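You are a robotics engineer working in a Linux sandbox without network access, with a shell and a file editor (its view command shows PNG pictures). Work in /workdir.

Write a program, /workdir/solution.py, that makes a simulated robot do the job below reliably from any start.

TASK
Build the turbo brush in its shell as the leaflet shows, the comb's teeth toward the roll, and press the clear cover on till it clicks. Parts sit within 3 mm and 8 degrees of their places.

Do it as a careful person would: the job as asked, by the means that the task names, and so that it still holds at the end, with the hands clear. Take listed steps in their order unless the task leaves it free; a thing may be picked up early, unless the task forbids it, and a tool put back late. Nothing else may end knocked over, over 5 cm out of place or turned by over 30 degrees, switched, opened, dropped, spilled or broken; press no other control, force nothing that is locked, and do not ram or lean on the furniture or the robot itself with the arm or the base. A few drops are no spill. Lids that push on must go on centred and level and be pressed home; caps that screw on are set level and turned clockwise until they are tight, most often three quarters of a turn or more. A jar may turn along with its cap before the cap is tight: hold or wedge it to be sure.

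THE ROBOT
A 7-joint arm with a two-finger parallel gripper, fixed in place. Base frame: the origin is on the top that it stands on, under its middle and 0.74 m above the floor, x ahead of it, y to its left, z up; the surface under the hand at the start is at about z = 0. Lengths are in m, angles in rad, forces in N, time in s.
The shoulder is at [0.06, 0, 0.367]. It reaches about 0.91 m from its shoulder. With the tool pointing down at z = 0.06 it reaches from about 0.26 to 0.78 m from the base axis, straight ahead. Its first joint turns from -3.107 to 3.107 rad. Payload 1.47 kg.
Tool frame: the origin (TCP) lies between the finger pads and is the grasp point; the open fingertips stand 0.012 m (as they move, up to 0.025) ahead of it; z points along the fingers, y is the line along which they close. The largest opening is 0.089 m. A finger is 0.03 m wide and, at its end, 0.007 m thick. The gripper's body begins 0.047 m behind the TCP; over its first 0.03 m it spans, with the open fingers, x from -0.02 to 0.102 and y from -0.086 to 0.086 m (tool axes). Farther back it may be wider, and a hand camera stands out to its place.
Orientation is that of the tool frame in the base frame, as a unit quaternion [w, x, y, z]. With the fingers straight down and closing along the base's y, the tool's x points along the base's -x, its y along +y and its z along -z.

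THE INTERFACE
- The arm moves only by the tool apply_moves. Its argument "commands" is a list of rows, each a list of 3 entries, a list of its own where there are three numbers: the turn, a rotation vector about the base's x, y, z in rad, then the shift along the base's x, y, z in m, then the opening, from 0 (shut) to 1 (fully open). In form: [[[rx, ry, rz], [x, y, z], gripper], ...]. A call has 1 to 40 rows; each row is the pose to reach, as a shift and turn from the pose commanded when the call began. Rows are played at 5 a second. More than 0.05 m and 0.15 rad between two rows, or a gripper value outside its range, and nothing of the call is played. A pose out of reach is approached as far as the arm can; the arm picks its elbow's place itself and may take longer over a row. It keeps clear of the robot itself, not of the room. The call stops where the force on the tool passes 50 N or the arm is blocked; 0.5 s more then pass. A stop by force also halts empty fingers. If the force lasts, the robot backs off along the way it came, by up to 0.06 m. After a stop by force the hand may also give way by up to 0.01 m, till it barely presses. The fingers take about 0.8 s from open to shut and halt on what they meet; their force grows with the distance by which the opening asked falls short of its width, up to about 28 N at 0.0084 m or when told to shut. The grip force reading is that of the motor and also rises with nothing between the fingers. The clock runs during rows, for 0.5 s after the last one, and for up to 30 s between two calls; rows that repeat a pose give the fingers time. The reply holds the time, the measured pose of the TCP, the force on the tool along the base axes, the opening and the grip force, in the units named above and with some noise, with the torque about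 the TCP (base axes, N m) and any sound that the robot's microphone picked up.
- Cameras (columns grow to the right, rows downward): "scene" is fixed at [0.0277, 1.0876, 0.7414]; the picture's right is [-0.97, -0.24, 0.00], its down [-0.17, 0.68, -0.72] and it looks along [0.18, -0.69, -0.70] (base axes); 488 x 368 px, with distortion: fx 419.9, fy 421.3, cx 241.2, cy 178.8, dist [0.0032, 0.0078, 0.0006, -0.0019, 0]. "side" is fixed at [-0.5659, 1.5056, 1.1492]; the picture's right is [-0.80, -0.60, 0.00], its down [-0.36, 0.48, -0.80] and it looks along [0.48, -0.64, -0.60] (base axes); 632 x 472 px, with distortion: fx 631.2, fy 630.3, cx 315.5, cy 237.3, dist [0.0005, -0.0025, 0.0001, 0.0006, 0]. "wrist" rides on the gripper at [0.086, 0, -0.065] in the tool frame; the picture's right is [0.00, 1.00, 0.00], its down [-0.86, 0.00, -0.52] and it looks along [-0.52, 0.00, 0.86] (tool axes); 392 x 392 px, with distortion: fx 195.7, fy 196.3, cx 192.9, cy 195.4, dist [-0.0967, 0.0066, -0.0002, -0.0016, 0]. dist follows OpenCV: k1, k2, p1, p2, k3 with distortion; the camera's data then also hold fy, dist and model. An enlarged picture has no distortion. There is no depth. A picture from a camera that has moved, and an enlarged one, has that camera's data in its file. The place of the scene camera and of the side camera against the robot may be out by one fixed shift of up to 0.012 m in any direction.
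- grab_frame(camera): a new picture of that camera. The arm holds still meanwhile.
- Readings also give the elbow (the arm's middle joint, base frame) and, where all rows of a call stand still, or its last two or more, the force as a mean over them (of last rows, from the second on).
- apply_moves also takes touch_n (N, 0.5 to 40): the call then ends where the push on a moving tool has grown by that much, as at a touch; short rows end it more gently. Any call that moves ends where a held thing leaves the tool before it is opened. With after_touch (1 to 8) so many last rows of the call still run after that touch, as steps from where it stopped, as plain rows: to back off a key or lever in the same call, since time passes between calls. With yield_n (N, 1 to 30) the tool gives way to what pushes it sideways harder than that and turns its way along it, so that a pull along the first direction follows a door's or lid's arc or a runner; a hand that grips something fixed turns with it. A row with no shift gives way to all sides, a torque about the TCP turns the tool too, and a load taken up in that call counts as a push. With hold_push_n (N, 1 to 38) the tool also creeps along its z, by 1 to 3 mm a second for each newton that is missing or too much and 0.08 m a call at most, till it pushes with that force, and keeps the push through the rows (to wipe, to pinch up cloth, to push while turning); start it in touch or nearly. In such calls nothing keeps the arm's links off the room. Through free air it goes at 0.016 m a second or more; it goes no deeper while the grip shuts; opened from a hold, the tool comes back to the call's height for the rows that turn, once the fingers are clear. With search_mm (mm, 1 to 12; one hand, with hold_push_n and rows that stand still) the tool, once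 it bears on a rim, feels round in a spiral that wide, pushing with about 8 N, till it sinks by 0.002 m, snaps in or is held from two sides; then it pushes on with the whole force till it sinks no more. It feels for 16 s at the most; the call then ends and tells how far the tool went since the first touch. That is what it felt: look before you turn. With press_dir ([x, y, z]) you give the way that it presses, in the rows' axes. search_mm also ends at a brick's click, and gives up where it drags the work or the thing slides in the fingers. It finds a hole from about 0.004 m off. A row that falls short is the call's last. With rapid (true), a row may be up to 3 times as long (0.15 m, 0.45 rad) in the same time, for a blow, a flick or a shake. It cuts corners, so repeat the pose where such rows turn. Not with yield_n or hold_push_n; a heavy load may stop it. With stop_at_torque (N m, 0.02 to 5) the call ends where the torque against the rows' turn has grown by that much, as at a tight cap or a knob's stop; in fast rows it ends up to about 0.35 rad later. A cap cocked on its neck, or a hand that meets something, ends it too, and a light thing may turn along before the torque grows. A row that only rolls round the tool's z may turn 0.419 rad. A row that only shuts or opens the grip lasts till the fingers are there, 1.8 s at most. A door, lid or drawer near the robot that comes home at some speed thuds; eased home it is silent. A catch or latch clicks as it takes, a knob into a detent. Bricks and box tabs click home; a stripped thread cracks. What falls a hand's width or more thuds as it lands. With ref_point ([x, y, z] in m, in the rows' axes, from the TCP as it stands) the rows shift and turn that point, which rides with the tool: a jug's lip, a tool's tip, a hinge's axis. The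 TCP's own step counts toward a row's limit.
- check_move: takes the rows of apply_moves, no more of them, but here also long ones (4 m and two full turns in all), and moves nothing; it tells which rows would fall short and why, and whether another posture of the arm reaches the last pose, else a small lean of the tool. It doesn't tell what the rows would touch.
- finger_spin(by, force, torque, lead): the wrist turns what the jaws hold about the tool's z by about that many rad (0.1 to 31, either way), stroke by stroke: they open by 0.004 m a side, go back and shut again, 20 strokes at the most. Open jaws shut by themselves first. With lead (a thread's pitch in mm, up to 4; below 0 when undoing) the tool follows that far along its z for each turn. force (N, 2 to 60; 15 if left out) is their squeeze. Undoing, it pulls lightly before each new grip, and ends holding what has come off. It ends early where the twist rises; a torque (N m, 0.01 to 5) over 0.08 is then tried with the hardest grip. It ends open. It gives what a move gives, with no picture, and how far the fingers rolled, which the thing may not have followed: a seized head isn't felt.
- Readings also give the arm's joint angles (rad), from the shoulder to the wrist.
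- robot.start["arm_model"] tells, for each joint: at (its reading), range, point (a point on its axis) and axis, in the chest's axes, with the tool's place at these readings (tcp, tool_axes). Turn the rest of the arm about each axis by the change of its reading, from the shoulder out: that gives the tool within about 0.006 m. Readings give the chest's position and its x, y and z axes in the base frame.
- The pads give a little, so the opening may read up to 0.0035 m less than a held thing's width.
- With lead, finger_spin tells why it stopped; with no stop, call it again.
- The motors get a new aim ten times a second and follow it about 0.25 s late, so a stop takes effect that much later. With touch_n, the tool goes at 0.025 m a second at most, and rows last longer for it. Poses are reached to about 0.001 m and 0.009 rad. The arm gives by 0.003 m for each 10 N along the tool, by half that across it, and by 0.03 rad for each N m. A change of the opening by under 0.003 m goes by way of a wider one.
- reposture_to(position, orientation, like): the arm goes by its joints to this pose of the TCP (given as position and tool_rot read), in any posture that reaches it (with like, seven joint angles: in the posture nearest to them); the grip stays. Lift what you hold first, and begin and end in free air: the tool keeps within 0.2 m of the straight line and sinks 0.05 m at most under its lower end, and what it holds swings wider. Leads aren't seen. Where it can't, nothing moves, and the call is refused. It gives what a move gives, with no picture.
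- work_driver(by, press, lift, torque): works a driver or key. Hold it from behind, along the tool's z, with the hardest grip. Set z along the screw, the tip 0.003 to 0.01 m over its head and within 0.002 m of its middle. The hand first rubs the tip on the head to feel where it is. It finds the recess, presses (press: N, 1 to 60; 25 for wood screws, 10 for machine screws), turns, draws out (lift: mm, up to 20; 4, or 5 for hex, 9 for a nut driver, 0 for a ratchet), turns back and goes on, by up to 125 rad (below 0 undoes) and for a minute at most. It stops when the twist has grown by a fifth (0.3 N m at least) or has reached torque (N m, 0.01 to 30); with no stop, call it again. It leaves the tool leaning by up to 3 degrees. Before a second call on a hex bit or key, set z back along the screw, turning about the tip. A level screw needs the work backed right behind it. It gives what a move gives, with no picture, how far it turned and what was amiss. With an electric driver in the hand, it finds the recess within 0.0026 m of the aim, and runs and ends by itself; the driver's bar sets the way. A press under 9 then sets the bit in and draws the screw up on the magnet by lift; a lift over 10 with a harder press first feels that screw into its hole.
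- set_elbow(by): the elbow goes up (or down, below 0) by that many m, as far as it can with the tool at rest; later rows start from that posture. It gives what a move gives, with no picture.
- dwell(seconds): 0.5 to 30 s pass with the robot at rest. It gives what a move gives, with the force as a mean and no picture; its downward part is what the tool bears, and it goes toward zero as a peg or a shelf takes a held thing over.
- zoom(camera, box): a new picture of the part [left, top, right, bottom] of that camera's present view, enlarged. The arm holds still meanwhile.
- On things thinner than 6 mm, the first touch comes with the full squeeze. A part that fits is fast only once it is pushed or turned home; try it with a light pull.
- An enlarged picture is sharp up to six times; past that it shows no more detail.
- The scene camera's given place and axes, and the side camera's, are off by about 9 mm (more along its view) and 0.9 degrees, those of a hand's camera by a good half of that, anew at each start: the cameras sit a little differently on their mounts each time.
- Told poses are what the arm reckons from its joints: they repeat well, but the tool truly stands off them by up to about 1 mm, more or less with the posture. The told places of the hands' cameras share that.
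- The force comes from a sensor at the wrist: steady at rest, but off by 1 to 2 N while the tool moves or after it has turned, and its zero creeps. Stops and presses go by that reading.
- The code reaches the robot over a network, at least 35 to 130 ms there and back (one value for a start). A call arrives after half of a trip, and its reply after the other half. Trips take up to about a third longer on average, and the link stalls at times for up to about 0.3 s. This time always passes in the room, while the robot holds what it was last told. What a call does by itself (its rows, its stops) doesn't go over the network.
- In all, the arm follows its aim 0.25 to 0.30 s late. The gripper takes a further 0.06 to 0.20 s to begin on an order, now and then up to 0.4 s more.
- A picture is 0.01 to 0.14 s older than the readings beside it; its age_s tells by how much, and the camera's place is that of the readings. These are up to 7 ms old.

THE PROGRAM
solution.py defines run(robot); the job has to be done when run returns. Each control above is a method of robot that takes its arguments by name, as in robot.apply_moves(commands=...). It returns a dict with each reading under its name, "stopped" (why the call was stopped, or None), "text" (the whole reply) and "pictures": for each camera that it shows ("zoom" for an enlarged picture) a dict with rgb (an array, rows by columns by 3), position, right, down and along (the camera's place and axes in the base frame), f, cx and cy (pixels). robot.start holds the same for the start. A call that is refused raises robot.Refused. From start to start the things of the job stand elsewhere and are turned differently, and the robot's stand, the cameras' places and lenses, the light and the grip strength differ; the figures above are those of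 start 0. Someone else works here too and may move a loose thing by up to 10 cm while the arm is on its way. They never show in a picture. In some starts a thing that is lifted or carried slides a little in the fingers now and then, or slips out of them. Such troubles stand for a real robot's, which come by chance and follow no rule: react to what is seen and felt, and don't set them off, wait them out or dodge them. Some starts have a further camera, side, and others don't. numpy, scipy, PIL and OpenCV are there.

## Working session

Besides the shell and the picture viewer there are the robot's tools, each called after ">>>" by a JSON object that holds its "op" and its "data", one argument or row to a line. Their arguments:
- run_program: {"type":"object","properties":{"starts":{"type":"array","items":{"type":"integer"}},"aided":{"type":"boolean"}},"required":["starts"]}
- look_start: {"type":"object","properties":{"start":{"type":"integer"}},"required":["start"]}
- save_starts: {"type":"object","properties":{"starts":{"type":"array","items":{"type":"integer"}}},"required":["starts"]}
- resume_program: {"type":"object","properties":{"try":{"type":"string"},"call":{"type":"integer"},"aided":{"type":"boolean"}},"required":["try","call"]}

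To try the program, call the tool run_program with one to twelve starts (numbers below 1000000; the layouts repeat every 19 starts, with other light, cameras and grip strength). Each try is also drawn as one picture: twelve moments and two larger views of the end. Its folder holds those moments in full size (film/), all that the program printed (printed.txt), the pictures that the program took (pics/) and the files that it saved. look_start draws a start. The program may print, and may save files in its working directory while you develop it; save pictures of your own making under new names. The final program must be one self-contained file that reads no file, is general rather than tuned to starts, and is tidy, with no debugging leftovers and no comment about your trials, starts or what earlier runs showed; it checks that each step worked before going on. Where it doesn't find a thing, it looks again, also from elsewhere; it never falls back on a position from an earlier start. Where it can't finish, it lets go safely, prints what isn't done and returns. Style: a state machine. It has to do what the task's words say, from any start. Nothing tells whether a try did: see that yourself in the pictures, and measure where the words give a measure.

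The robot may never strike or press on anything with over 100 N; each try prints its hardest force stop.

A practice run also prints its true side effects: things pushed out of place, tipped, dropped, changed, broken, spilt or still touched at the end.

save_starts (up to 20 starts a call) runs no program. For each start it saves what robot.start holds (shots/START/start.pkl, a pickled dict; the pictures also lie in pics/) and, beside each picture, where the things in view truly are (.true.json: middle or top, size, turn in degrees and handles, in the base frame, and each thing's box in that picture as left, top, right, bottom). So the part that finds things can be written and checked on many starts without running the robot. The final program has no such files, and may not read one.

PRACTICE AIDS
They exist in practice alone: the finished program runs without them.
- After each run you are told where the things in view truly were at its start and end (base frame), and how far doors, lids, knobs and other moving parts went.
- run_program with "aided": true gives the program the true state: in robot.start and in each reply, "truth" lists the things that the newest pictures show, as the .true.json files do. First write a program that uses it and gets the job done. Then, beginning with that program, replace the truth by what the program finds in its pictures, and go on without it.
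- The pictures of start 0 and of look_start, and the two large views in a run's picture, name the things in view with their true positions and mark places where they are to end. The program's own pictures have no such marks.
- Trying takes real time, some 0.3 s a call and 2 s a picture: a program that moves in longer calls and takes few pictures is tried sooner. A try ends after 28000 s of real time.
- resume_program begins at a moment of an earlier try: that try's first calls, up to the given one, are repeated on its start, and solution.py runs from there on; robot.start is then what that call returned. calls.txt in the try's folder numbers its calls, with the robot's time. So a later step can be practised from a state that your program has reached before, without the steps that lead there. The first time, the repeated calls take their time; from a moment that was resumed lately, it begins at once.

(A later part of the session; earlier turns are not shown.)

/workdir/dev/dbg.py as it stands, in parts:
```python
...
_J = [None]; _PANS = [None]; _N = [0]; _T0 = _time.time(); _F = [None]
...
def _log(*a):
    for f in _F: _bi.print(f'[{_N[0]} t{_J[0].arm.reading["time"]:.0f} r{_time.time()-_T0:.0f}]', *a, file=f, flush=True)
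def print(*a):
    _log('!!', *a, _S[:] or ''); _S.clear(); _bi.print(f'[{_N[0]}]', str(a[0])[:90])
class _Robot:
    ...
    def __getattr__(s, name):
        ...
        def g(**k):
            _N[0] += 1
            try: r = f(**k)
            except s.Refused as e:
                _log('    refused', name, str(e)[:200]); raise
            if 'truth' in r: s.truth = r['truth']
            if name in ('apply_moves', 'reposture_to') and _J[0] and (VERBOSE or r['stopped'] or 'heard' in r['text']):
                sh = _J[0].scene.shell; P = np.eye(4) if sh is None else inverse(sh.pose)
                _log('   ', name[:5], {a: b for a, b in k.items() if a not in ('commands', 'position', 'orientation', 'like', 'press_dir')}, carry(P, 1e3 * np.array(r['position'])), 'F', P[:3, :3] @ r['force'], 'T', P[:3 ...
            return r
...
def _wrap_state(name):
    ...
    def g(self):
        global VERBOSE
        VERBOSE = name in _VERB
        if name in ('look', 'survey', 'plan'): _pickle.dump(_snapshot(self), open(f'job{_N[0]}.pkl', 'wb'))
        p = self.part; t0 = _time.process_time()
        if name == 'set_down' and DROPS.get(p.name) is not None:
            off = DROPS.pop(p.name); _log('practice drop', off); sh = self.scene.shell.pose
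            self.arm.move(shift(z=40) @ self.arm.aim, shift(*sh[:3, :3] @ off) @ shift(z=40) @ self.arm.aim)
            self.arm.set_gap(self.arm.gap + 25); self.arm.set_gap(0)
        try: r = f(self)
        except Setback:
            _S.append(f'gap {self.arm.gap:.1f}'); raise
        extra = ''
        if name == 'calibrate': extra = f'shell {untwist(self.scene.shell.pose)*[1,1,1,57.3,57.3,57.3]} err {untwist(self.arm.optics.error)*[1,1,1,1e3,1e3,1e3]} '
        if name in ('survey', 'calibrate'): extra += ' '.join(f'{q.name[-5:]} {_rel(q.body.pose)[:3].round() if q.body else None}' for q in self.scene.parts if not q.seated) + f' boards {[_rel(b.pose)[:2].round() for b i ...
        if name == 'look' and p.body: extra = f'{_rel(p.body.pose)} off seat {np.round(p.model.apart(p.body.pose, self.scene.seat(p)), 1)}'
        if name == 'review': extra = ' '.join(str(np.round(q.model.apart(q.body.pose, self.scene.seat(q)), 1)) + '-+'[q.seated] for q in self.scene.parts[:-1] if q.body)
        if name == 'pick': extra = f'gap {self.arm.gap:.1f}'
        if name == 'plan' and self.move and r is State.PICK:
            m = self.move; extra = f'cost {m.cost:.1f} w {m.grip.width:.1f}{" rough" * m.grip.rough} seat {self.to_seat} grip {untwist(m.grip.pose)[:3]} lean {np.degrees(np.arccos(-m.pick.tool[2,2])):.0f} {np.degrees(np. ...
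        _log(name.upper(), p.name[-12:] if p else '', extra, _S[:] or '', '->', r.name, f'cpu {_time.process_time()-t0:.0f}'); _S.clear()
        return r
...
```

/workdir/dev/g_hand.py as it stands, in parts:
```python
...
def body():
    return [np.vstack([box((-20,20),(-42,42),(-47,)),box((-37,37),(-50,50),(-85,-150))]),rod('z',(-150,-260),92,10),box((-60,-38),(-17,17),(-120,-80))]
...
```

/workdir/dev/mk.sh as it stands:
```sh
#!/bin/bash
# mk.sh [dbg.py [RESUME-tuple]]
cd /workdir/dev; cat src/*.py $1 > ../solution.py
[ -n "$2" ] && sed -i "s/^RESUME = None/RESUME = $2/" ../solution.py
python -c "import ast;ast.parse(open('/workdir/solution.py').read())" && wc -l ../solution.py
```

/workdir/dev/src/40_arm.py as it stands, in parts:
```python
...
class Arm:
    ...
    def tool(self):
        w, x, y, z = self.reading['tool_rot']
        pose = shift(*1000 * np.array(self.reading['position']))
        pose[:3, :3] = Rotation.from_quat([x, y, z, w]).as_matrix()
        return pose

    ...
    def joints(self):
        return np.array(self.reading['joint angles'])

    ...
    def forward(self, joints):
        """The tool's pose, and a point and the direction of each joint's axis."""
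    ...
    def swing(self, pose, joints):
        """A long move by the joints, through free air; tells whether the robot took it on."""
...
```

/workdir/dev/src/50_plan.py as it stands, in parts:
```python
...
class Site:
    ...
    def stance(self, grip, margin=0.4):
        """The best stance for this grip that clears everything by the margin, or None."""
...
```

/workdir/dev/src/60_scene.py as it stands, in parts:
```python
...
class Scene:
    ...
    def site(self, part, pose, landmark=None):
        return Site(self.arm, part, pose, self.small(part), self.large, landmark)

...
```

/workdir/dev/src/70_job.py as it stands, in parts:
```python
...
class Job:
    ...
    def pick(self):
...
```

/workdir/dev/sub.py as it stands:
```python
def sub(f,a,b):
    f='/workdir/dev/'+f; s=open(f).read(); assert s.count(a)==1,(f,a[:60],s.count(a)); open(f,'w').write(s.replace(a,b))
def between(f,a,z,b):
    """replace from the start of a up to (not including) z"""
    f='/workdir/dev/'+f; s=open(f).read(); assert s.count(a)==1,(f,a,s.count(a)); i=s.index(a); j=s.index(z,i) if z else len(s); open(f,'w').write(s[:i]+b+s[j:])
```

```bash
cd /workdir/dev; python - <<'EOF'
from sub import *
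sub('dbg.py',"_log('    refused', name, str(e)[:200]); raise","_log('    refused', name, str(e)[:200], _J[0].arm.joints, np.array(k.get('like', 0)), _J[0].arm.tool[:3, 3].round(), 1e3 * np.array(k.get('position', 0))); raise")
sub('dbg.py',"np.degrees(np.arccos(-m.pick.tool[2,2]))","np.degrees(np.arccos(-0.99999*m.pick.tool[2,2]))")
sub('dbg.py',"np.arccos(-m.site.stance(m.grip.shut).tool[2,2])","np.arccos(-0.99999*m.site.stance(m.grip.shut).tool[2,2])")
EOF
cat > pr2.py <<'EOF'
_tr = Scene.travel
def _probe(self, pose, joints):
    arm = self.arm
    if not any(p.body and p.body.held for p in self.parts): return _tr(self, pose, joints)
    q0, p0 = arm.joints, arm.tool
    _bi.print('from', q0, p0[:3, 3], '\nto  ', joints, pose[:3, 3])
    def go(q, tag):
        ok = arm.swing(arm.forward(q)[0], q); _bi.print(tag, q, ok, arm.joints if ok else '')
        if ok: _bi.print('   back', arm.swing(p0, q0), arm.joints)
    for f in (1, 0.9, 0.75, 0.5): go(q0 + f * (joints - q0), f'part {f}')
    go(np.r_[joints[:6], q0[6]], 'no roll'); go(np.r_[q0[:6], joints[6]], 'roll only')
    x, y, z, w = Rotation.from_matrix(pose[:3, :3]).as_quat().tolist()
    try: r = arm.robot.reposture_to(position=(pose[:3, 3] / 1000).tolist(), orientation=[w, x, y, z]); _bi.print('no like', r['joint angles'], r['text'][:600])
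    except arm.robot.Refused as e: _bi.print('no like', e)
    raise SystemExit
Scene.travel = _probe
EOF
cat dbg.py pr2.py > /tmp/dbg2.py; ./mk.sh /tmp/dbg2.py "('027_start11',106,'PLAN')"
```

```text
1894 ../solution.py
```

>>> {"op": "resume_program", "data": {
  "try": "027_start11",
  "call": 106,
  "aided": true
}}

```text
start 11: the program ran to its end; ended at 176 s after 26 calls; force stops 0; side effects: tb block0 is still touched; picture: runs/028_start11/film.png
truly, at the start (base frame, m): red comb middle [0.709, 0.067, 0.024], turned 25.0 degrees; bearing block middle [0.846, 0.18, 0.013], turned 35.0 degrees; bearing block middle [0.74, 0.164, 0.013], turned 73.0 degrees; small brush roll middle [0.289, 0.145, 0.034], turned 0.0 degrees; green turbine middle [0.288, 0.225, 0.034], turned 0.0 degrees; orange gear middle [0.244, 0.315, 0.034], turned 0.0 degrees; hose neck middle [0.564, 0.309, 0.019], turned -40.0 degrees; clear turbo brush cover middle [0.778, 0.286, 0.029], turned -4.0 degrees; turbo brush shell middle [0.505, 0.158, 0.026], turned 0.0 degrees
truly, at the end (base frame, m): red comb middle [0.709, 0.067, 0.024], turned 25.0 degrees; bearing block middle [0.572, 0.111, 0.098], turned 0.0 degrees; bearing block middle [0.437, 0.112, 0.026], turned -180.0 degrees; small brush roll middle [0.289, 0.145, 0.034], turned 0.0 degrees; green turbine middle [0.288, 0.225, 0.034], turned 0.0 degrees; orange gear middle [0.244, 0.315, 0.034], turned 0.0 degrees; hose neck middle [0.564, 0.309, 0.019], turned -40.0 degrees; clear turbo brush cover middle [0.778, 0.286, 0.029], turned -4.0 degrees; turbo brush shell middle [0.505, 0.158, 0.026], turned 0.0 degrees; comb board middle [0.721, 0.039, 0.011], turned 25.0 degrees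; axle board middle [0.289, 0.239, 0.019], turned 0.0 degrees; turbo brush leaflet middle [0.505, 0.485, 0.133], turned 0.0 degrees; white cone deck middle [0.96, 0.282, 0.01], turned 0.0 degrees
from [ 0.21  1.19 -0.03  0.95  0.43  0.56  2.43] [841.9 178.2 127.4] 
to   [ 0.1   0.43  0.    2.2  -1.78  0.05 -1.28] [567.46 111.77 127.06]
part 1 [ 0.1   0.43  0.    2.2  -1.78  0.05 -1.28] False 
part 0.9 [ 0.11  0.5  -0.    2.08 -1.56  0.1  -0.91] False 
part 0.75 [ 0.12  0.62 -0.01  1.89 -1.22  0.18 -0.36] False 
part 0.5 [ 0.15  0.81 -0.01  1.57 -0.67  0.31  0.57] False 
no roll [ 0.1   0.43  0.    2.2  -1.78  0.05  2.43] False 
roll only [ 0.21  1.19 -0.03  0.95  0.43  0.56 -1.28] False 
no like [0.347, 0.469, 0.117, 2.306, 1.166, -0.293, 2.363] time: 176.1
position: [0.5665, 0.1119, 0.1273]
tool_rot: [0.26, 0.0, 0.966, -0.001]
force: [-0.8, 0.4, -0.5]
wrist_torque: [-0.07, -0.14, -0.03]
finger_gap: 0.016
grasp_force: 22.0
joint angles: [0.347, 0.469, 0.117, 2.306, 1.166, -0.293, 2.363]
elbow: [0.2262, 0.067, 0.6051]
chest position: [-0.0001, 0.0003, 0.367]
chest axes: [[1.0, 0.0, 0.0], [0.0, 1.0, 0.0], [0.0, 0.0, 1.0]]
```

```bash
cd /workdir/dev; ls -la . src; wc -l src/*; cat mk.sh; cat src/00_head* src/10_geometry*
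```

```text
.:
total 4468
drwxr-xr-x 7 agent agent    4096 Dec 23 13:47 .
drwxr-xr-x 7 agent agent    4096 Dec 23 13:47 ..
-rw-r--r-- 1 agent agent     922 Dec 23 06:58 c1.py
-rw-r--r-- 1 agent agent     613 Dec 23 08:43 c2.py
-rw-r--r-- 1 agent agent    1407 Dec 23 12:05 c3.py
-rw-r--r-- 1 agent agent    1008 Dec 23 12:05 c4.py
-rw-r--r-- 1 agent agent     224 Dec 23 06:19 c6.npy
-rw-r--r-- 1 agent agent     272 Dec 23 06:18 c7.npy
-rw-r--r-- 1 agent agent    1588 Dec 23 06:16 cal1.py
-rw-r--r-- 1 agent agent    1642 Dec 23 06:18 cal2.py
-rw-r--r-- 1 agent agent    1328 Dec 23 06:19 cal3.py
-rw-r--r-- 1 agent agent    6402 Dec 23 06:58 calib.pkl
-rw-r--r-- 1 agent agent    1399 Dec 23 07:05 col1.py
-rw-r--r-- 1 agent agent    1397 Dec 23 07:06 col2.py
-rw-r--r-- 1 agent agent 4231726 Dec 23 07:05 colours.pkl
-rw-r--r-- 1 agent agent    8670 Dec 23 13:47 dbg.py
-rw-r--r-- 1 agent agent    7322 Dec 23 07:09 devlib.py
-rw-r--r-- 1 agent agent    1069 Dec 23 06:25 e1.py
-rw-r--r-- 1 agent agent    3282 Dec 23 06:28 e2.py
-rw-r--r-- 1 agent agent    1681 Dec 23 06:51 e3.py
-rw-r--r-- 1 agent agent     256 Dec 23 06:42 err10.npy
-rw-r--r-- 1 agent agent    1273 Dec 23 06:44 g_hand.py
-rw-r--r-- 1 agent agent    3202 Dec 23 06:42 g_parts.py
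-rw-r--r-- 1 agent agent    2459 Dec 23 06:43 g_parts2.py
-rw-r--r-- 1 agent agent    3597 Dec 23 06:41 g_shell.py
-rw-r--r-- 1 agent agent    1247 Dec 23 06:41 g_shell2.py
-rw-r--r-- 1 agent agent    1931 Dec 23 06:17 kin0.py
-rwxr-xr-x 1 agent agent     402 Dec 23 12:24 lg.sh
-rw-r--r-- 1 agent agent    2324 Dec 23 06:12 lib0.py
-rwxr-xr-x 1 agent agent     226 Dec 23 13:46 lq.sh
-rw-r--r-- 1 agent agent    2478 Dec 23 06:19 meas.py
-rwxr-xr-x 1 agent agent     257 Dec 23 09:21 mk.sh
-rw-r--r-- 1 agent agent    1108 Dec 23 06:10 mont.py
-rw-r--r-- 1 agent agent     947 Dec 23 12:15 n1.py
-rw-r--r-- 1 agent agent     490 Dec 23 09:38 ov.py
-rw-r--r-- 1 agent agent    1635 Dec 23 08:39 p1.py
-rw-r--r-- 1 agent agent     657 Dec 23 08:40 p2.py
-rw-r--r-- 1 agent agent     600 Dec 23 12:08 p3.py
-rw-r--r-- 1 agent agent     781 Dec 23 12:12 p4.py
drwxr-xr-x 2 agent agent    4096 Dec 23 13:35 pans
-rw-r--r-- 1 agent agent    1298 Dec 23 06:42 parts.pkl
-rw-r--r-- 1 agent agent   41383 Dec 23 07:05 poses.pkl
-rw-r--r-- 1 agent agent     949 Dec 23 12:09 pr1.py
-rw-r--r-- 1 agent agent     938 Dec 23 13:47 pr2.py
-rw-r--r-- 1 agent agent     838 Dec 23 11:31 q1.py
-rw-r--r-- 1 agent agent     740 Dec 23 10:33 q2.py
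-rw-r--r-- 1 agent agent     837 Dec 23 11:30 q3.py
-rw-r--r-- 1 agent agent    1013 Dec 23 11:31 q4.py
-rw-r--r-- 1 agent agent     651 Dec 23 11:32 q5.py
-rw-r--r-- 1 agent agent     678 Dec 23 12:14 q6.py
-rw-r--r-- 1 agent agent    2107 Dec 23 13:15 replay.py
-rw-r--r-- 1 agent agent     588 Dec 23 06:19 s1.py
-rw-r--r-- 1 agent agent    1054 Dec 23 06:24 s2.py
-rw-r--r-- 1 agent agent    2398 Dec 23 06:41 shell.pkl
-rw-r--r-- 1 agent agent    2989 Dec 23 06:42 shell2.pkl
drwxr-xr-x 2 agent agent    4096 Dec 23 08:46 src
drwxr-xr-x 2 agent agent    4096 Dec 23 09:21 src_bak1
drwxr-xr-x 2 agent agent    4096 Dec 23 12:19 src_bak2
drwxr-xr-x 2 agent agent    4096 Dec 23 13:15 src_bak3
-rw-r--r-- 1 agent agent     383 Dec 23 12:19 sub.py
-rw-r--r-- 1 agent agent    1687 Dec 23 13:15 t_plan.py
-rw-r--r-- 1 agent agent    1052 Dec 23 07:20 t_search.py
-rw-r--r-- 1 agent agent    2349 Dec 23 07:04 t_truth.py
-rw-r--r-- 1 agent agent     958 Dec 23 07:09 tables.pkl
-rw-r--r-- 1 agent agent     448 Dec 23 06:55 v1.py
-rw-r--r-- 1 agent agent    1027 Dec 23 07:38 v2.py
-rw-r--r-- 1 agent agent     885 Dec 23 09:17 x1.py
-rw-r--r-- 1 agent agent     302 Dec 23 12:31 x2.py
-rw-r--r-- 1 agent agent     654 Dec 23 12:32 x3.py
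-rw-r--r-- 1 agent agent     463 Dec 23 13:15 x4.py

src:
total 116
drwxr-xr-x 2 agent agent  4096 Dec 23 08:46 .
drwxr-xr-x 7 agent agent  4096 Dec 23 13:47 ..
-rw-r--r-- 1 agent agent   763 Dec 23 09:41 00_head.py
-rw-r--r-- 1 agent agent  9986 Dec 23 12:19 10_geometry.py
-rw-r--r-- 1 agent agent  6555 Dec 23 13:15 20_models.py
-rw-r--r-- 1 agent agent 21146 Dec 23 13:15 30_vision.py
-rw-r--r-- 1 agent agent  9950 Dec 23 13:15 40_arm.py
-rw-r--r-- 1 agent agent 15271 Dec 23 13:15 50_plan.py
-rw-r--r-- 1 agent agent 11860 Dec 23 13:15 60_scene.py
-rw-r--r-- 1 agent agent 17200 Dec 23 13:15 70_job.py
   21 src/00_head.py
  226 src/10_geometry.py
   96 src/20_models.py
  374 src/30_vision.py
  204 src/40_arm.py
  268 src/50_plan.py
  206 src/60_scene.py
  343 src/70_job.py
 1738 total
#!/bin/bash
# mk.sh [dbg.py [RESUME-tuple]]
cd /workdir/dev; cat src/*.py $1 > ../solution.py
[ -n "$2" ] && sed -i "s/^RESUME = None/RESUME = $2/" ../solution.py
python -c "import ast;ast.parse(open('/workdir/solution.py').read())" && wc -l ../solution.py
"""Builds the turbo brush in its shell and presses the clear cover on.

Every thing of the job is a model made of convex solids. The hand camera finds each one by its
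colours and edges; a planner picks a grip that clears the surroundings both where the part lies and
where it goes. A state machine takes the parts in the leaflet's order and checks each step by touch
and by sight.

Lengths are in mm and poses are 4 x 4 matrices; only the class Arm speaks the robot's units.
"""
import collections
import contextlib
import enum
import functools
import itertools

import cv2
import numpy as np
from scipy.linalg import block_diag
from scipy.ndimage import gaussian_filter1d
from scipy.spatial import ConvexHull, KDTree
from scipy.spatial.transform import Rotation


# ---------------------------------------------------------------------------------------------
# Poses and solids
# ---------------------------------------------------------------------------------------------

def shift(x=0.0, y=0.0, z=0.0):
    pose = np.eye(4)
    pose[:3, 3] = x, y, z
    return pose


def turn(axis, degrees):
    """Rotation about the axis 'x', 'y' or 'z'."""
    i, j = {'x': (1, 2), 'y': (2, 0), 'z': (0, 1)}[axis]
    cos, sin = np.cos(np.radians(degrees)), np.sin(np.radians(degrees))
    pose = np.eye(4)
    pose[i, i], pose[i, j], pose[j, i], pose[j, j] = cos, -sin, sin, cos
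    return pose


def twist(step):
    """Pose of a shift and a rotation vector, given as six numbers."""
    pose = shift(*step[:3])
    pose[:3, :3] = Rotation.from_rotvec(step[3:]).as_matrix()
    return pose


def untwist(pose):
    return np.r_[pose[:3, 3], Rotation.from_matrix(pose[:3, :3]).as_rotvec()]


def inverse(pose):
    result = np.eye(4)
    result[:3, :3] = pose[:3, :3].T
    result[:3, 3] = -pose[:3, 3] @ pose[:3, :3]
    return result


def carry(pose, points):
    return np.asarray(points, float) @ pose[:3, :3].T + pose[:3, 3]


def unit(vectors):
    return vectors / np.maximum(np.linalg.norm(vectors, axis=-1, keepdims=True), 1e-9)


def thinned(items, most):
    return items[np.linspace(0, len(items) - 1, min(most, len(items))).astype(int)]


def heading(pose):
    """Direction of the pose's x axis, seen from above, in degrees."""
    return np.degrees(np.arctan2(pose[1, 0], pose[0, 0]))


def box(xs, ys, zs):
    return np.array(list(itertools.product(xs, ys, zs)), float)


def prism(axis, ends, outline):
    """A convex outline drawn out along an axis; it lists the two other coordinates in order."""
    return np.vstack([np.insert(np.array(outline, float), 'xyz'.index(axis), end, axis=1) for end in ends])


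def rod(axis, ends, diameter, sides=20):
    angles = np.arange(sides) * 2 * np.pi / sides
    radius = diameter / 2 * (1 + (np.pi / sides) ** 2 / 6)
    return prism(axis, ends, radius * np.c_[np.cos(angles), np.sin(angles)])


def both_sides(solids, axis='x'):
    """The solids and their mirror images."""
    sign = np.where(np.arange(3) == 'xyz'.index(axis), -1, 1)
    return list(solids) + [solid * sign for solid in solids]


def moved(pose, solids):
    return [carry(pose, solid) for solid in solids]


def inset(path, depth):
    """The open path, moved to its left by depth."""
    along = unit(np.diff(np.array(path, float), axis=0))
    left = np.c_[-along[:, 1], along[:, 0]]
    before, after = np.vstack([left[:1], left]), np.vstack([left, left[-1:]])
    return path + depth * (before + after) / (1 + (before * after).sum(1))[:, None]


def walls(path, profile):
    """Solids that follow the path with a cross-section of (depth to the left, height) corners."""
    rings = [np.insert(inset(path, depth), 2, height, axis=1) for depth, height in profile]
    return [np.vstack([ring[i:i + 2] for ring in rings]) for i in range(len(path) - 1)]


class Model:
    """A union of coloured convex solids, with points sampled along its edges and over its faces.

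    The colour named first is its main one; alike are the turns that leave it as it is, and
    contrast tells how well its edges show."""

    def __init__(self, step, alike=(np.eye(4),), contrast=1.0, **solids_by_colour):
        self.step, self.contrast, self.main_colour = step, contrast, next(iter(solids_by_colour))
        self.alike, self.spins = np.array(alike), len(alike) > 2
        self.solids = [solid for solids in solids_by_colour.values() for solid in solids]
        self.colours = np.array([colour for colour, solids in solids_by_colour.items() for _ in solids])
        self.corners = np.vstack(self.solids)
        self.centre = (self.corners.min(0) + self.corners.max(0)) / 2
        self.radius = np.linalg.norm(self.corners - self.centre, axis=1).max()
        self.balls = np.array([np.r_[solid.mean(0), np.linalg.norm(solid - solid.mean(0), axis=1).max()]
                               for solid in self.solids])
        self.planes, edges, faces = zip(*(self._sample(index) for index in range(len(self.solids))))
        self.first_plane = np.cumsum([0] + [len(planes) for planes in self.planes[:-1]])
        self.all_planes = np.vstack(self.planes)
        self.edges = self._true_edges(np.vstack(edges), np.repeat(self.colours, [len(e) for e in edges]))
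        self.sharp = (self.edges[:, 2] * self.edges[:, 3]).sum(1) < 0.9
        skin = np.vstack(faces)
        exposed = self.distance(skin[:, 0] + 0.2 * skin[:, 1]) > 0
        self.skin = skin[exposed]
        self.skin_colour = np.repeat(self.colours, [len(f) for f in faces])[exposed]
        self.patch = self.skin[self.skin_colour == self.main_colour, 0].mean(0)
        self.cloud = np.vstack([self.skin[:, 0], self.edges[self.sharp, 0]])

    def _sample(self, index):
        """Planes of a solid, its edge samples (point, direction, two normals, two ways across the
        faces) and its face samples (point, normal)."""
        solid = self.solids[index]
        hull = ConvexHull(solid)
        face = (np.abs(hull.equations[:, None] - hull.equations).max(2) < 1e-3).argmax(1)
        normals = hull.equations[:, :3]
        edges, faces = [], []
        for i, k in itertools.product(range(len(face)), range(3)):
            j = hull.neighbors[i, k]
            if face[i] < face[j]:
                start, end = solid[np.delete(hull.simplices[i], k)]
                along = unit(end - start)
                across = np.cross(along, normals[[i, j]])
                across *= np.sign((across * normals[[j, i]]).sum(1))[:, None]
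                count = int(np.ceil(np.linalg.norm(end - start) / self.step))
                edges += [[start + (end - start) * (n + 0.5) / count, along, normals[i], normals[j], *across]
                          for n in range(count)]
        triangles = solid[hull.simplices]
        sides = triangles[:, 1:] - triangles[:, :1]
        area = np.linalg.norm(np.cross(sides[:, 0], sides[:, 1]), axis=1) / 2
        count = int(area.sum() / self.step ** 2 / 2) + 4
        which = np.searchsorted(np.cumsum(area), (np.arange(count) + 0.5) / count * area.sum())
        mix = np.outer(np.arange(count), [0.7549, 0.5698]) % 1
        mix = np.where(mix.sum(1, keepdims=True) > 1, 1 - mix, mix)
        faces = np.stack([triangles[which, 0] + (mix[:, :, None] * sides[which]).sum(1), normals[which]], 1)
        return hull.equations[np.unique(face)], np.array(edges), faces

    def _true_edges(self, edges, colours):
        """Leaves out the edges that are buried, and the seams where like-coloured faces run on."""
        point = edges[:, 0]
        keep = np.zeros(len(edges), bool)
        for side in (0, 1):
            keep |= self.distance(point - 0.1 * edges[:, 4 + side] + 0.05 * edges[:, 2 + side]) > 0
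        for side in (0, 1):
            beyond, out = point + 0.3 * edges[:, 4 + side], 0.1 * edges[:, 2 + side]
            under = self._distances(beyond - out)
            keep &= ~((under.min(1) < 0) & (self.colours[under.argmin(1)] == colours)
                      & (self.distance(beyond + out) > 0) & ((edges[:, 2] * edges[:, 3]).sum(1) < 0.9))
        return edges[keep]

    def _distances(self, points):
        heights = points @ self.all_planes[:, :3].T + self.all_planes[:, 3]
        return np.maximum.reduceat(heights, self.first_plane, axis=1)

    def distance(self, points):
        """A lower bound of the distance of each point from the model; negative inside it."""
        return self._distances(points).min(1)

    def nearest_alike(self, pose, other):
        """The pose that looks like the first and is turned least against the second."""
        twins = pose @ self.alike
        return twins[(twins[:, :3, :3] * other[:3, :3]).sum((1, 2)).argmax()]

    def apart(self, pose, other):
        """How far two poses are apart, in mm and in degrees."""
        step = inverse(other) @ self.nearest_alike(pose, other)
        cosine = step[0, 0] if self.spins else (np.trace(step[:3, :3]) - 1) / 2
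        return np.linalg.norm(carry(step, self.centre) - self.centre), np.degrees(np.arccos(np.clip(cosine, -1, 1)))

    def hides(self, points, eye):
        """Which points the model hides from the eye."""
        rays = points - eye
        lengths = np.linalg.norm(rays, axis=1)
        rays = rays / lengths[:, None]
        to_balls = self.balls[:, :3] - eye
        near = (to_balls ** 2).sum(1) - (rays @ to_balls.T) ** 2 < self.balls[:, 3] ** 2
        hidden = np.zeros(len(points), bool)
        for index in np.flatnonzero(near.any(0) & (self.colours != 'clear')):
            chosen = np.flatnonzero(near[:, index] & ~hidden)
            planes = self.planes[index]
            rate = rays[chosen] @ planes[:, :3].T + 1e-12
            crossing = -(planes[:, :3] @ eye + planes[:, 3] + 0.03) / rate
            enter = np.where(rate < 0, crossing, 0).max(1)
            leave = np.where(rate > 0, crossing, np.inf).min(1)
            hidden[chosen] = enter < np.minimum(leave, lengths[chosen] - 0.2)
        return hidden

    def outline(self, eye):
        """Points and directions of the edges that face the eye."""
        facing = (self.edges[:, 2:4] * (eye - self.edges[:, :1])).sum(2) > 0
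        return self.edges[np.where(self.sharp, facing.any(1), facing.sum(1) == 1), :2]


class Body:
    """A model in a pose: in the base frame, or in the tool frame while it is held."""

    def __init__(self, model, pose, held=False):
        self.model, self.pose, self.held = model, pose, held

    def pose_in(self, view):
        return view.tool @ self.pose if self.held else self.pose

    @property
    def middle(self):
        return carry(self.pose, self.model.centre)

    @property
    def corners(self):
        return carry(self.pose, self.model.corners)

    def distance(self, points):
        return self.model.distance(carry(inverse(self.pose), points))
```

```bash
cd /workdir/dev; cat src/40_arm*
```

```text
# ---------------------------------------------------------------------------------------------
# The arm
# ---------------------------------------------------------------------------------------------

FULL_GAP = 89.0
POINTING_DOWN = turn('y', 180)


class Setback(Exception):
    """A step did not go as planned."""


class NoWay(Setback):
    """The arm cannot get to a pose."""


class Arm:
    """Kinematics, moves and pictures."""

    def __init__(self, robot):
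        self.robot = robot
        model, chest = robot.start['arm_model'], np.array(robot.start['chest position'])
        self.rest, self.axes = np.array(model['at']), unit(np.array(model['axis']))
        self.low, self.high = np.array(model['range']).T
        self.pivots = 1000 * (np.array(model['point']) + chest)
        self.rest_tool = shift(*1000 * (np.array(model['tcp']) + chest))
        self.rest_tool[:3, :3] = Rotation.from_matrix(np.array(model['tool_axes']).T).as_matrix()
        self.reading = robot.dwell(seconds=1.0)
        self.lens = robot.grab_frame(camera='wrist')['pictures']['wrist']
        self.mount = inverse(self.tool) @ told_camera(self.lens)
        self.optics = Optics()
        self.aim, self.opening, self.heard, self.barred = self.tool, FULL_GAP, '', []

    @property
    def tool(self):
        w, x, y, z = self.reading['tool_rot']
        pose = shift(*1000 * np.array(self.reading['position']))
        pose[:3, :3] = Rotation.from_quat([x, y, z, w]).as_matrix()
        return pose

    @property
    def joints(self):
        return np.array(self.reading['joint angles'])

    @property
    def gap(self):
        return 1000 * self.reading['finger_gap']

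    def forward(self, joints):
        """The tool's pose, and a point and the direction of each joint's axis."""
        turns = Rotation.from_rotvec(self.axes * (joints - self.rest)[:, None]).as_matrix()
        links = np.tile(np.eye(4), (7, 1, 1))
        links[:, :3, :3], links[:, :3, 3] = turns, self.pivots - np.einsum('nij,nj->ni', turns, self.pivots)
        links = np.array(list(itertools.accumulate(links, np.matmul)))
        pivots = np.einsum('nij,nj->ni', links[:, :3, :3], self.pivots) + links[:, :3, 3]
        return links[-1] @ self.rest_tool, pivots, np.einsum('nij,nj->ni', links[:, :3, :3], self.axes)

    def forearm(self, joints):
        """Points along the middle of the forearm."""
        return np.linspace(*self.forward(joints)[1][[3, 5]], 6)

    def slack(self, joints):
        """How far the joints are from their limits, in rad."""
        return min((joints - self.low).min(), (self.high - joints).min())

    def solve(self, pose, seed=None):
        """Joint angles that reach the pose with room to spare, or None."""
        wrist = carry(pose, (0, 0, -270)) - self.pivots[1]
        if np.linalg.norm(wrist) > 725 or any(np.abs((pose - other) * (60, 60, 60, 1)).max() < 8 for other in self.barred):
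            return None
        if seed is not None:
            return self._converge(pose, seed, seed[2])
        bearing = np.arctan2(wrist[1], wrist[0])
        side, found = np.copysign(1, (turn('z', -np.degrees(bearing)) @ pose)[1, 2]), []
        for shoulder, roll, pitch in (0.3, 0, 0.9), (0.3, 1.3, 0.9), (1.0, -1.3, -1.0), (0.3, 2.6, 0.9):
            guess = np.array([bearing, shoulder, 0, 2.0, side * roll, pitch, 0])
            spin = self.forward(guess)[0][:3, :3].T @ pose[:3, :3]
            guess[6] = np.arctan2(spin[1, 0] - spin[0, 1], spin[0, 0] + spin[1, 1])
            joints = self._converge(pose, guess, 0.0, wrap=True)
            if joints is not None and abs(joints[2]) < 0.5 and joints[1] < 1.7:
                found.append(joints)
                if abs(joints[6]) < 2.8 or abs(joints[4]) < 0.8:
                    break
        return max(found, key=self.slack, default=None)

    def _converge(self, pose, joints, swivel, wrap=False):
        joints, last = joints.copy(), np.inf
        for count in range(40):
            tool, pivots, axes = self.forward(joints)
            miss = np.r_[pose[:3, 3] - tool[:3, 3], 300 * Rotation.from_matrix(pose[:3, :3] @ tool[:3, :3].T).as_rotvec()]
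            size = np.linalg.norm(miss)
            if size < 0.5:
                return joints
            if count > 6 and size > 0.97 * last:
                return None
            last = size
            rates = np.vstack([np.cross(axes, tool[:3, 3] - pivots).T, 300 * axes.T, [0, 0, 6, 0, 0, 0, 0]])
            step = np.linalg.solve(rates.T @ rates + (2 + size) * np.eye(7), rates.T @ np.r_[miss, 6 * (swivel - joints[2])])
            joints += step * min(1, 0.5 / np.abs(step).max())
            if wrap and count < 6:
                joints[6] = (joints[6] + np.pi) % (2 * np.pi) - np.pi
            joints = np.clip(joints, self.low + 0.04, self.high - 0.04)
        return None

    def _note(self, reading):
        self.reading = reading
        self.heard += ' '.join(line for line in reading['text'].splitlines() if line.startswith('heard'))

    def swing(self, pose, joints):
        """A long move by the joints, through free air; tells whether the robot took it on."""
        x, y, z, w = Rotation.from_matrix(pose[:3, :3]).as_quat().tolist()
        try:
            self._note(self.robot.reposture_to(position=(pose[:3, 3] / 1000).tolist(), orientation=[w, x, y, z], like=joints.tolist()))
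        except self.robot.Refused:
            return False
        self.aim = pose
        if self.reading['stopped'] or np.linalg.norm(self.tool[:3, 3] - pose[:3, 3]) > 5:
            self.aim = self.tool
            raise Setback(f'the arm was stopped on its way ({self.reading["stopped"]})')
        return True

    def _row(self, pose, opening):
        spin = Rotation.from_matrix(pose[:3, :3] @ self.aim[:3, :3].T).as_rotvec()
        return [spin.tolist(), ((pose[:3, 3] - self.aim[:3, 3]) / 1000).tolist(), opening / FULL_GAP]

    def reaches(self, pose):
        """Asks the robot whether it can take the pose, and bars it from all plans if not."""
        refused = 'no clear posture' in self.robot.check_move(commands=[self._row(pose, self.opening)])['text']
        self.barred += [pose] * refused
        return not refused

    def _rows(self, poses, pace):
        """Rows that lead along straight lines through the poses, at pace mm a row."""
        rows, last = [], self.aim
        for pose in poses:
            step = untwist(inverse(last) @ pose)
            count = int(np.ceil(max(np.linalg.norm(step[:3]) / pace, np.linalg.norm(step[3:]) / min(0.12, pace / 60), 1e-3)))
            rows += [self._row(last @ twist(part * step), self.opening) for part in np.arange(1, count + 1) / count]
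            last = pose
        return rows

    def move(self, *poses, pace=20.0, **guards):
        """Moves along straight lines; tells whether something stopped the move."""
        rows = self._rows(poses, pace)
        while len(rows) > 39:
            pace *= 1.3
            rows = self._rows(poses, pace)
        self._note(self.robot.apply_moves(commands=rows + rows[-1:], **guards))
        stopped = bool(self.reading['stopped'])
        self.aim = poses[-1].copy()
        if stopped or guards.get('hold_push_n') or np.linalg.norm(self.tool[:3, 3] - self.aim[:3, 3]) > 4:
            self.aim[:3, 3] = self.tool[:3, 3]
        if np.linalg.norm(untwist(inverse(self.aim) @ self.tool)[3:]) > 0.02:
            self.aim = self.tool
        return stopped

    def glide(self, pose, pace=10.0, force=5.0, short=3.0):
        """A straight move that should meet nothing, and may end only so many mm short."""
        self.move(pose, pace=pace, touch_n=force)
        if np.linalg.norm(self.tool[:3, 3] - pose[:3, 3]) > short:
            raise Setback(f'the hand fell short ({self.reading["stopped"] or "out of reach"})')

    def push(self, force, **search):
        """Presses straight down with that force."""
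        self.move(*[self.aim] * 10, hold_push_n=force, press_dir=[0, 0, -1], **search)

    def set_gap(self, opening):
        self.opening = float(np.clip(opening, 0, FULL_GAP))
        self._note(self.robot.apply_moves(commands=[[[0, 0, 0], [0, 0, 0], self.opening / FULL_GAP]] * 2))

    def wait(self):
        self._note(self.robot.dwell(seconds=0.5))

    def pixels(self, points):
        """Where the hand camera's plain picture shows the points."""
        local = carry(inverse(self.tool @ self.mount @ self.optics.error), points)
        flat = np.clip(local[:, :2] / np.maximum(local[:, 2:], 1), -1.3, 1.3)
        square = (flat ** 2).sum(1, keepdims=True)
        flat = flat * (1 + self.lens['dist'][0] * square + self.lens['dist'][1] * square ** 2)
        return flat * [self.lens['f'], self.lens['fy']] + [self.lens['cx'], self.lens['cy']]

    def _zoom(self, middle, side):
        size = self.lens['rgb'].shape[0]
        side = int(np.clip(side, size / 6, size))
        left, top = (int(corner) for corner in np.clip(np.array(middle) - side / 2, 0, size - side))
        return self.robot.zoom(camera='wrist', box=[left, top, left + side, top + side])['pictures']['zoom']

    def _view(self, picture):
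        hand = Body(hand_model(round(self.gap)), np.eye(4), held=True)
        return View(picture, self.optics, told_camera(picture) @ inverse(self.mount), hand)

    def picture_of(self, points, margin=1.1):
        """An enlarged picture of the hand camera that just holds the points."""
        self.wait()
        pixels = np.clip(self.pixels(points), 0, self.lens['rgb'].shape[0])
        return self._view(self._zoom((pixels.min(0) + pixels.max(0)) / 2, margin * np.ptp(pixels, axis=0).max()))

    def panorama(self):
        """All that the hand camera sees beyond the fingers, in more detail than one picture holds."""
        self.wait()
        size = self.lens['rgb'].shape[0]
        return self._view(stitch([self._zoom((u * size, v * size), 0.358 * size) for v in (0.179, 0.472) for u in (0.179, 0.5, 0.821)]))
```

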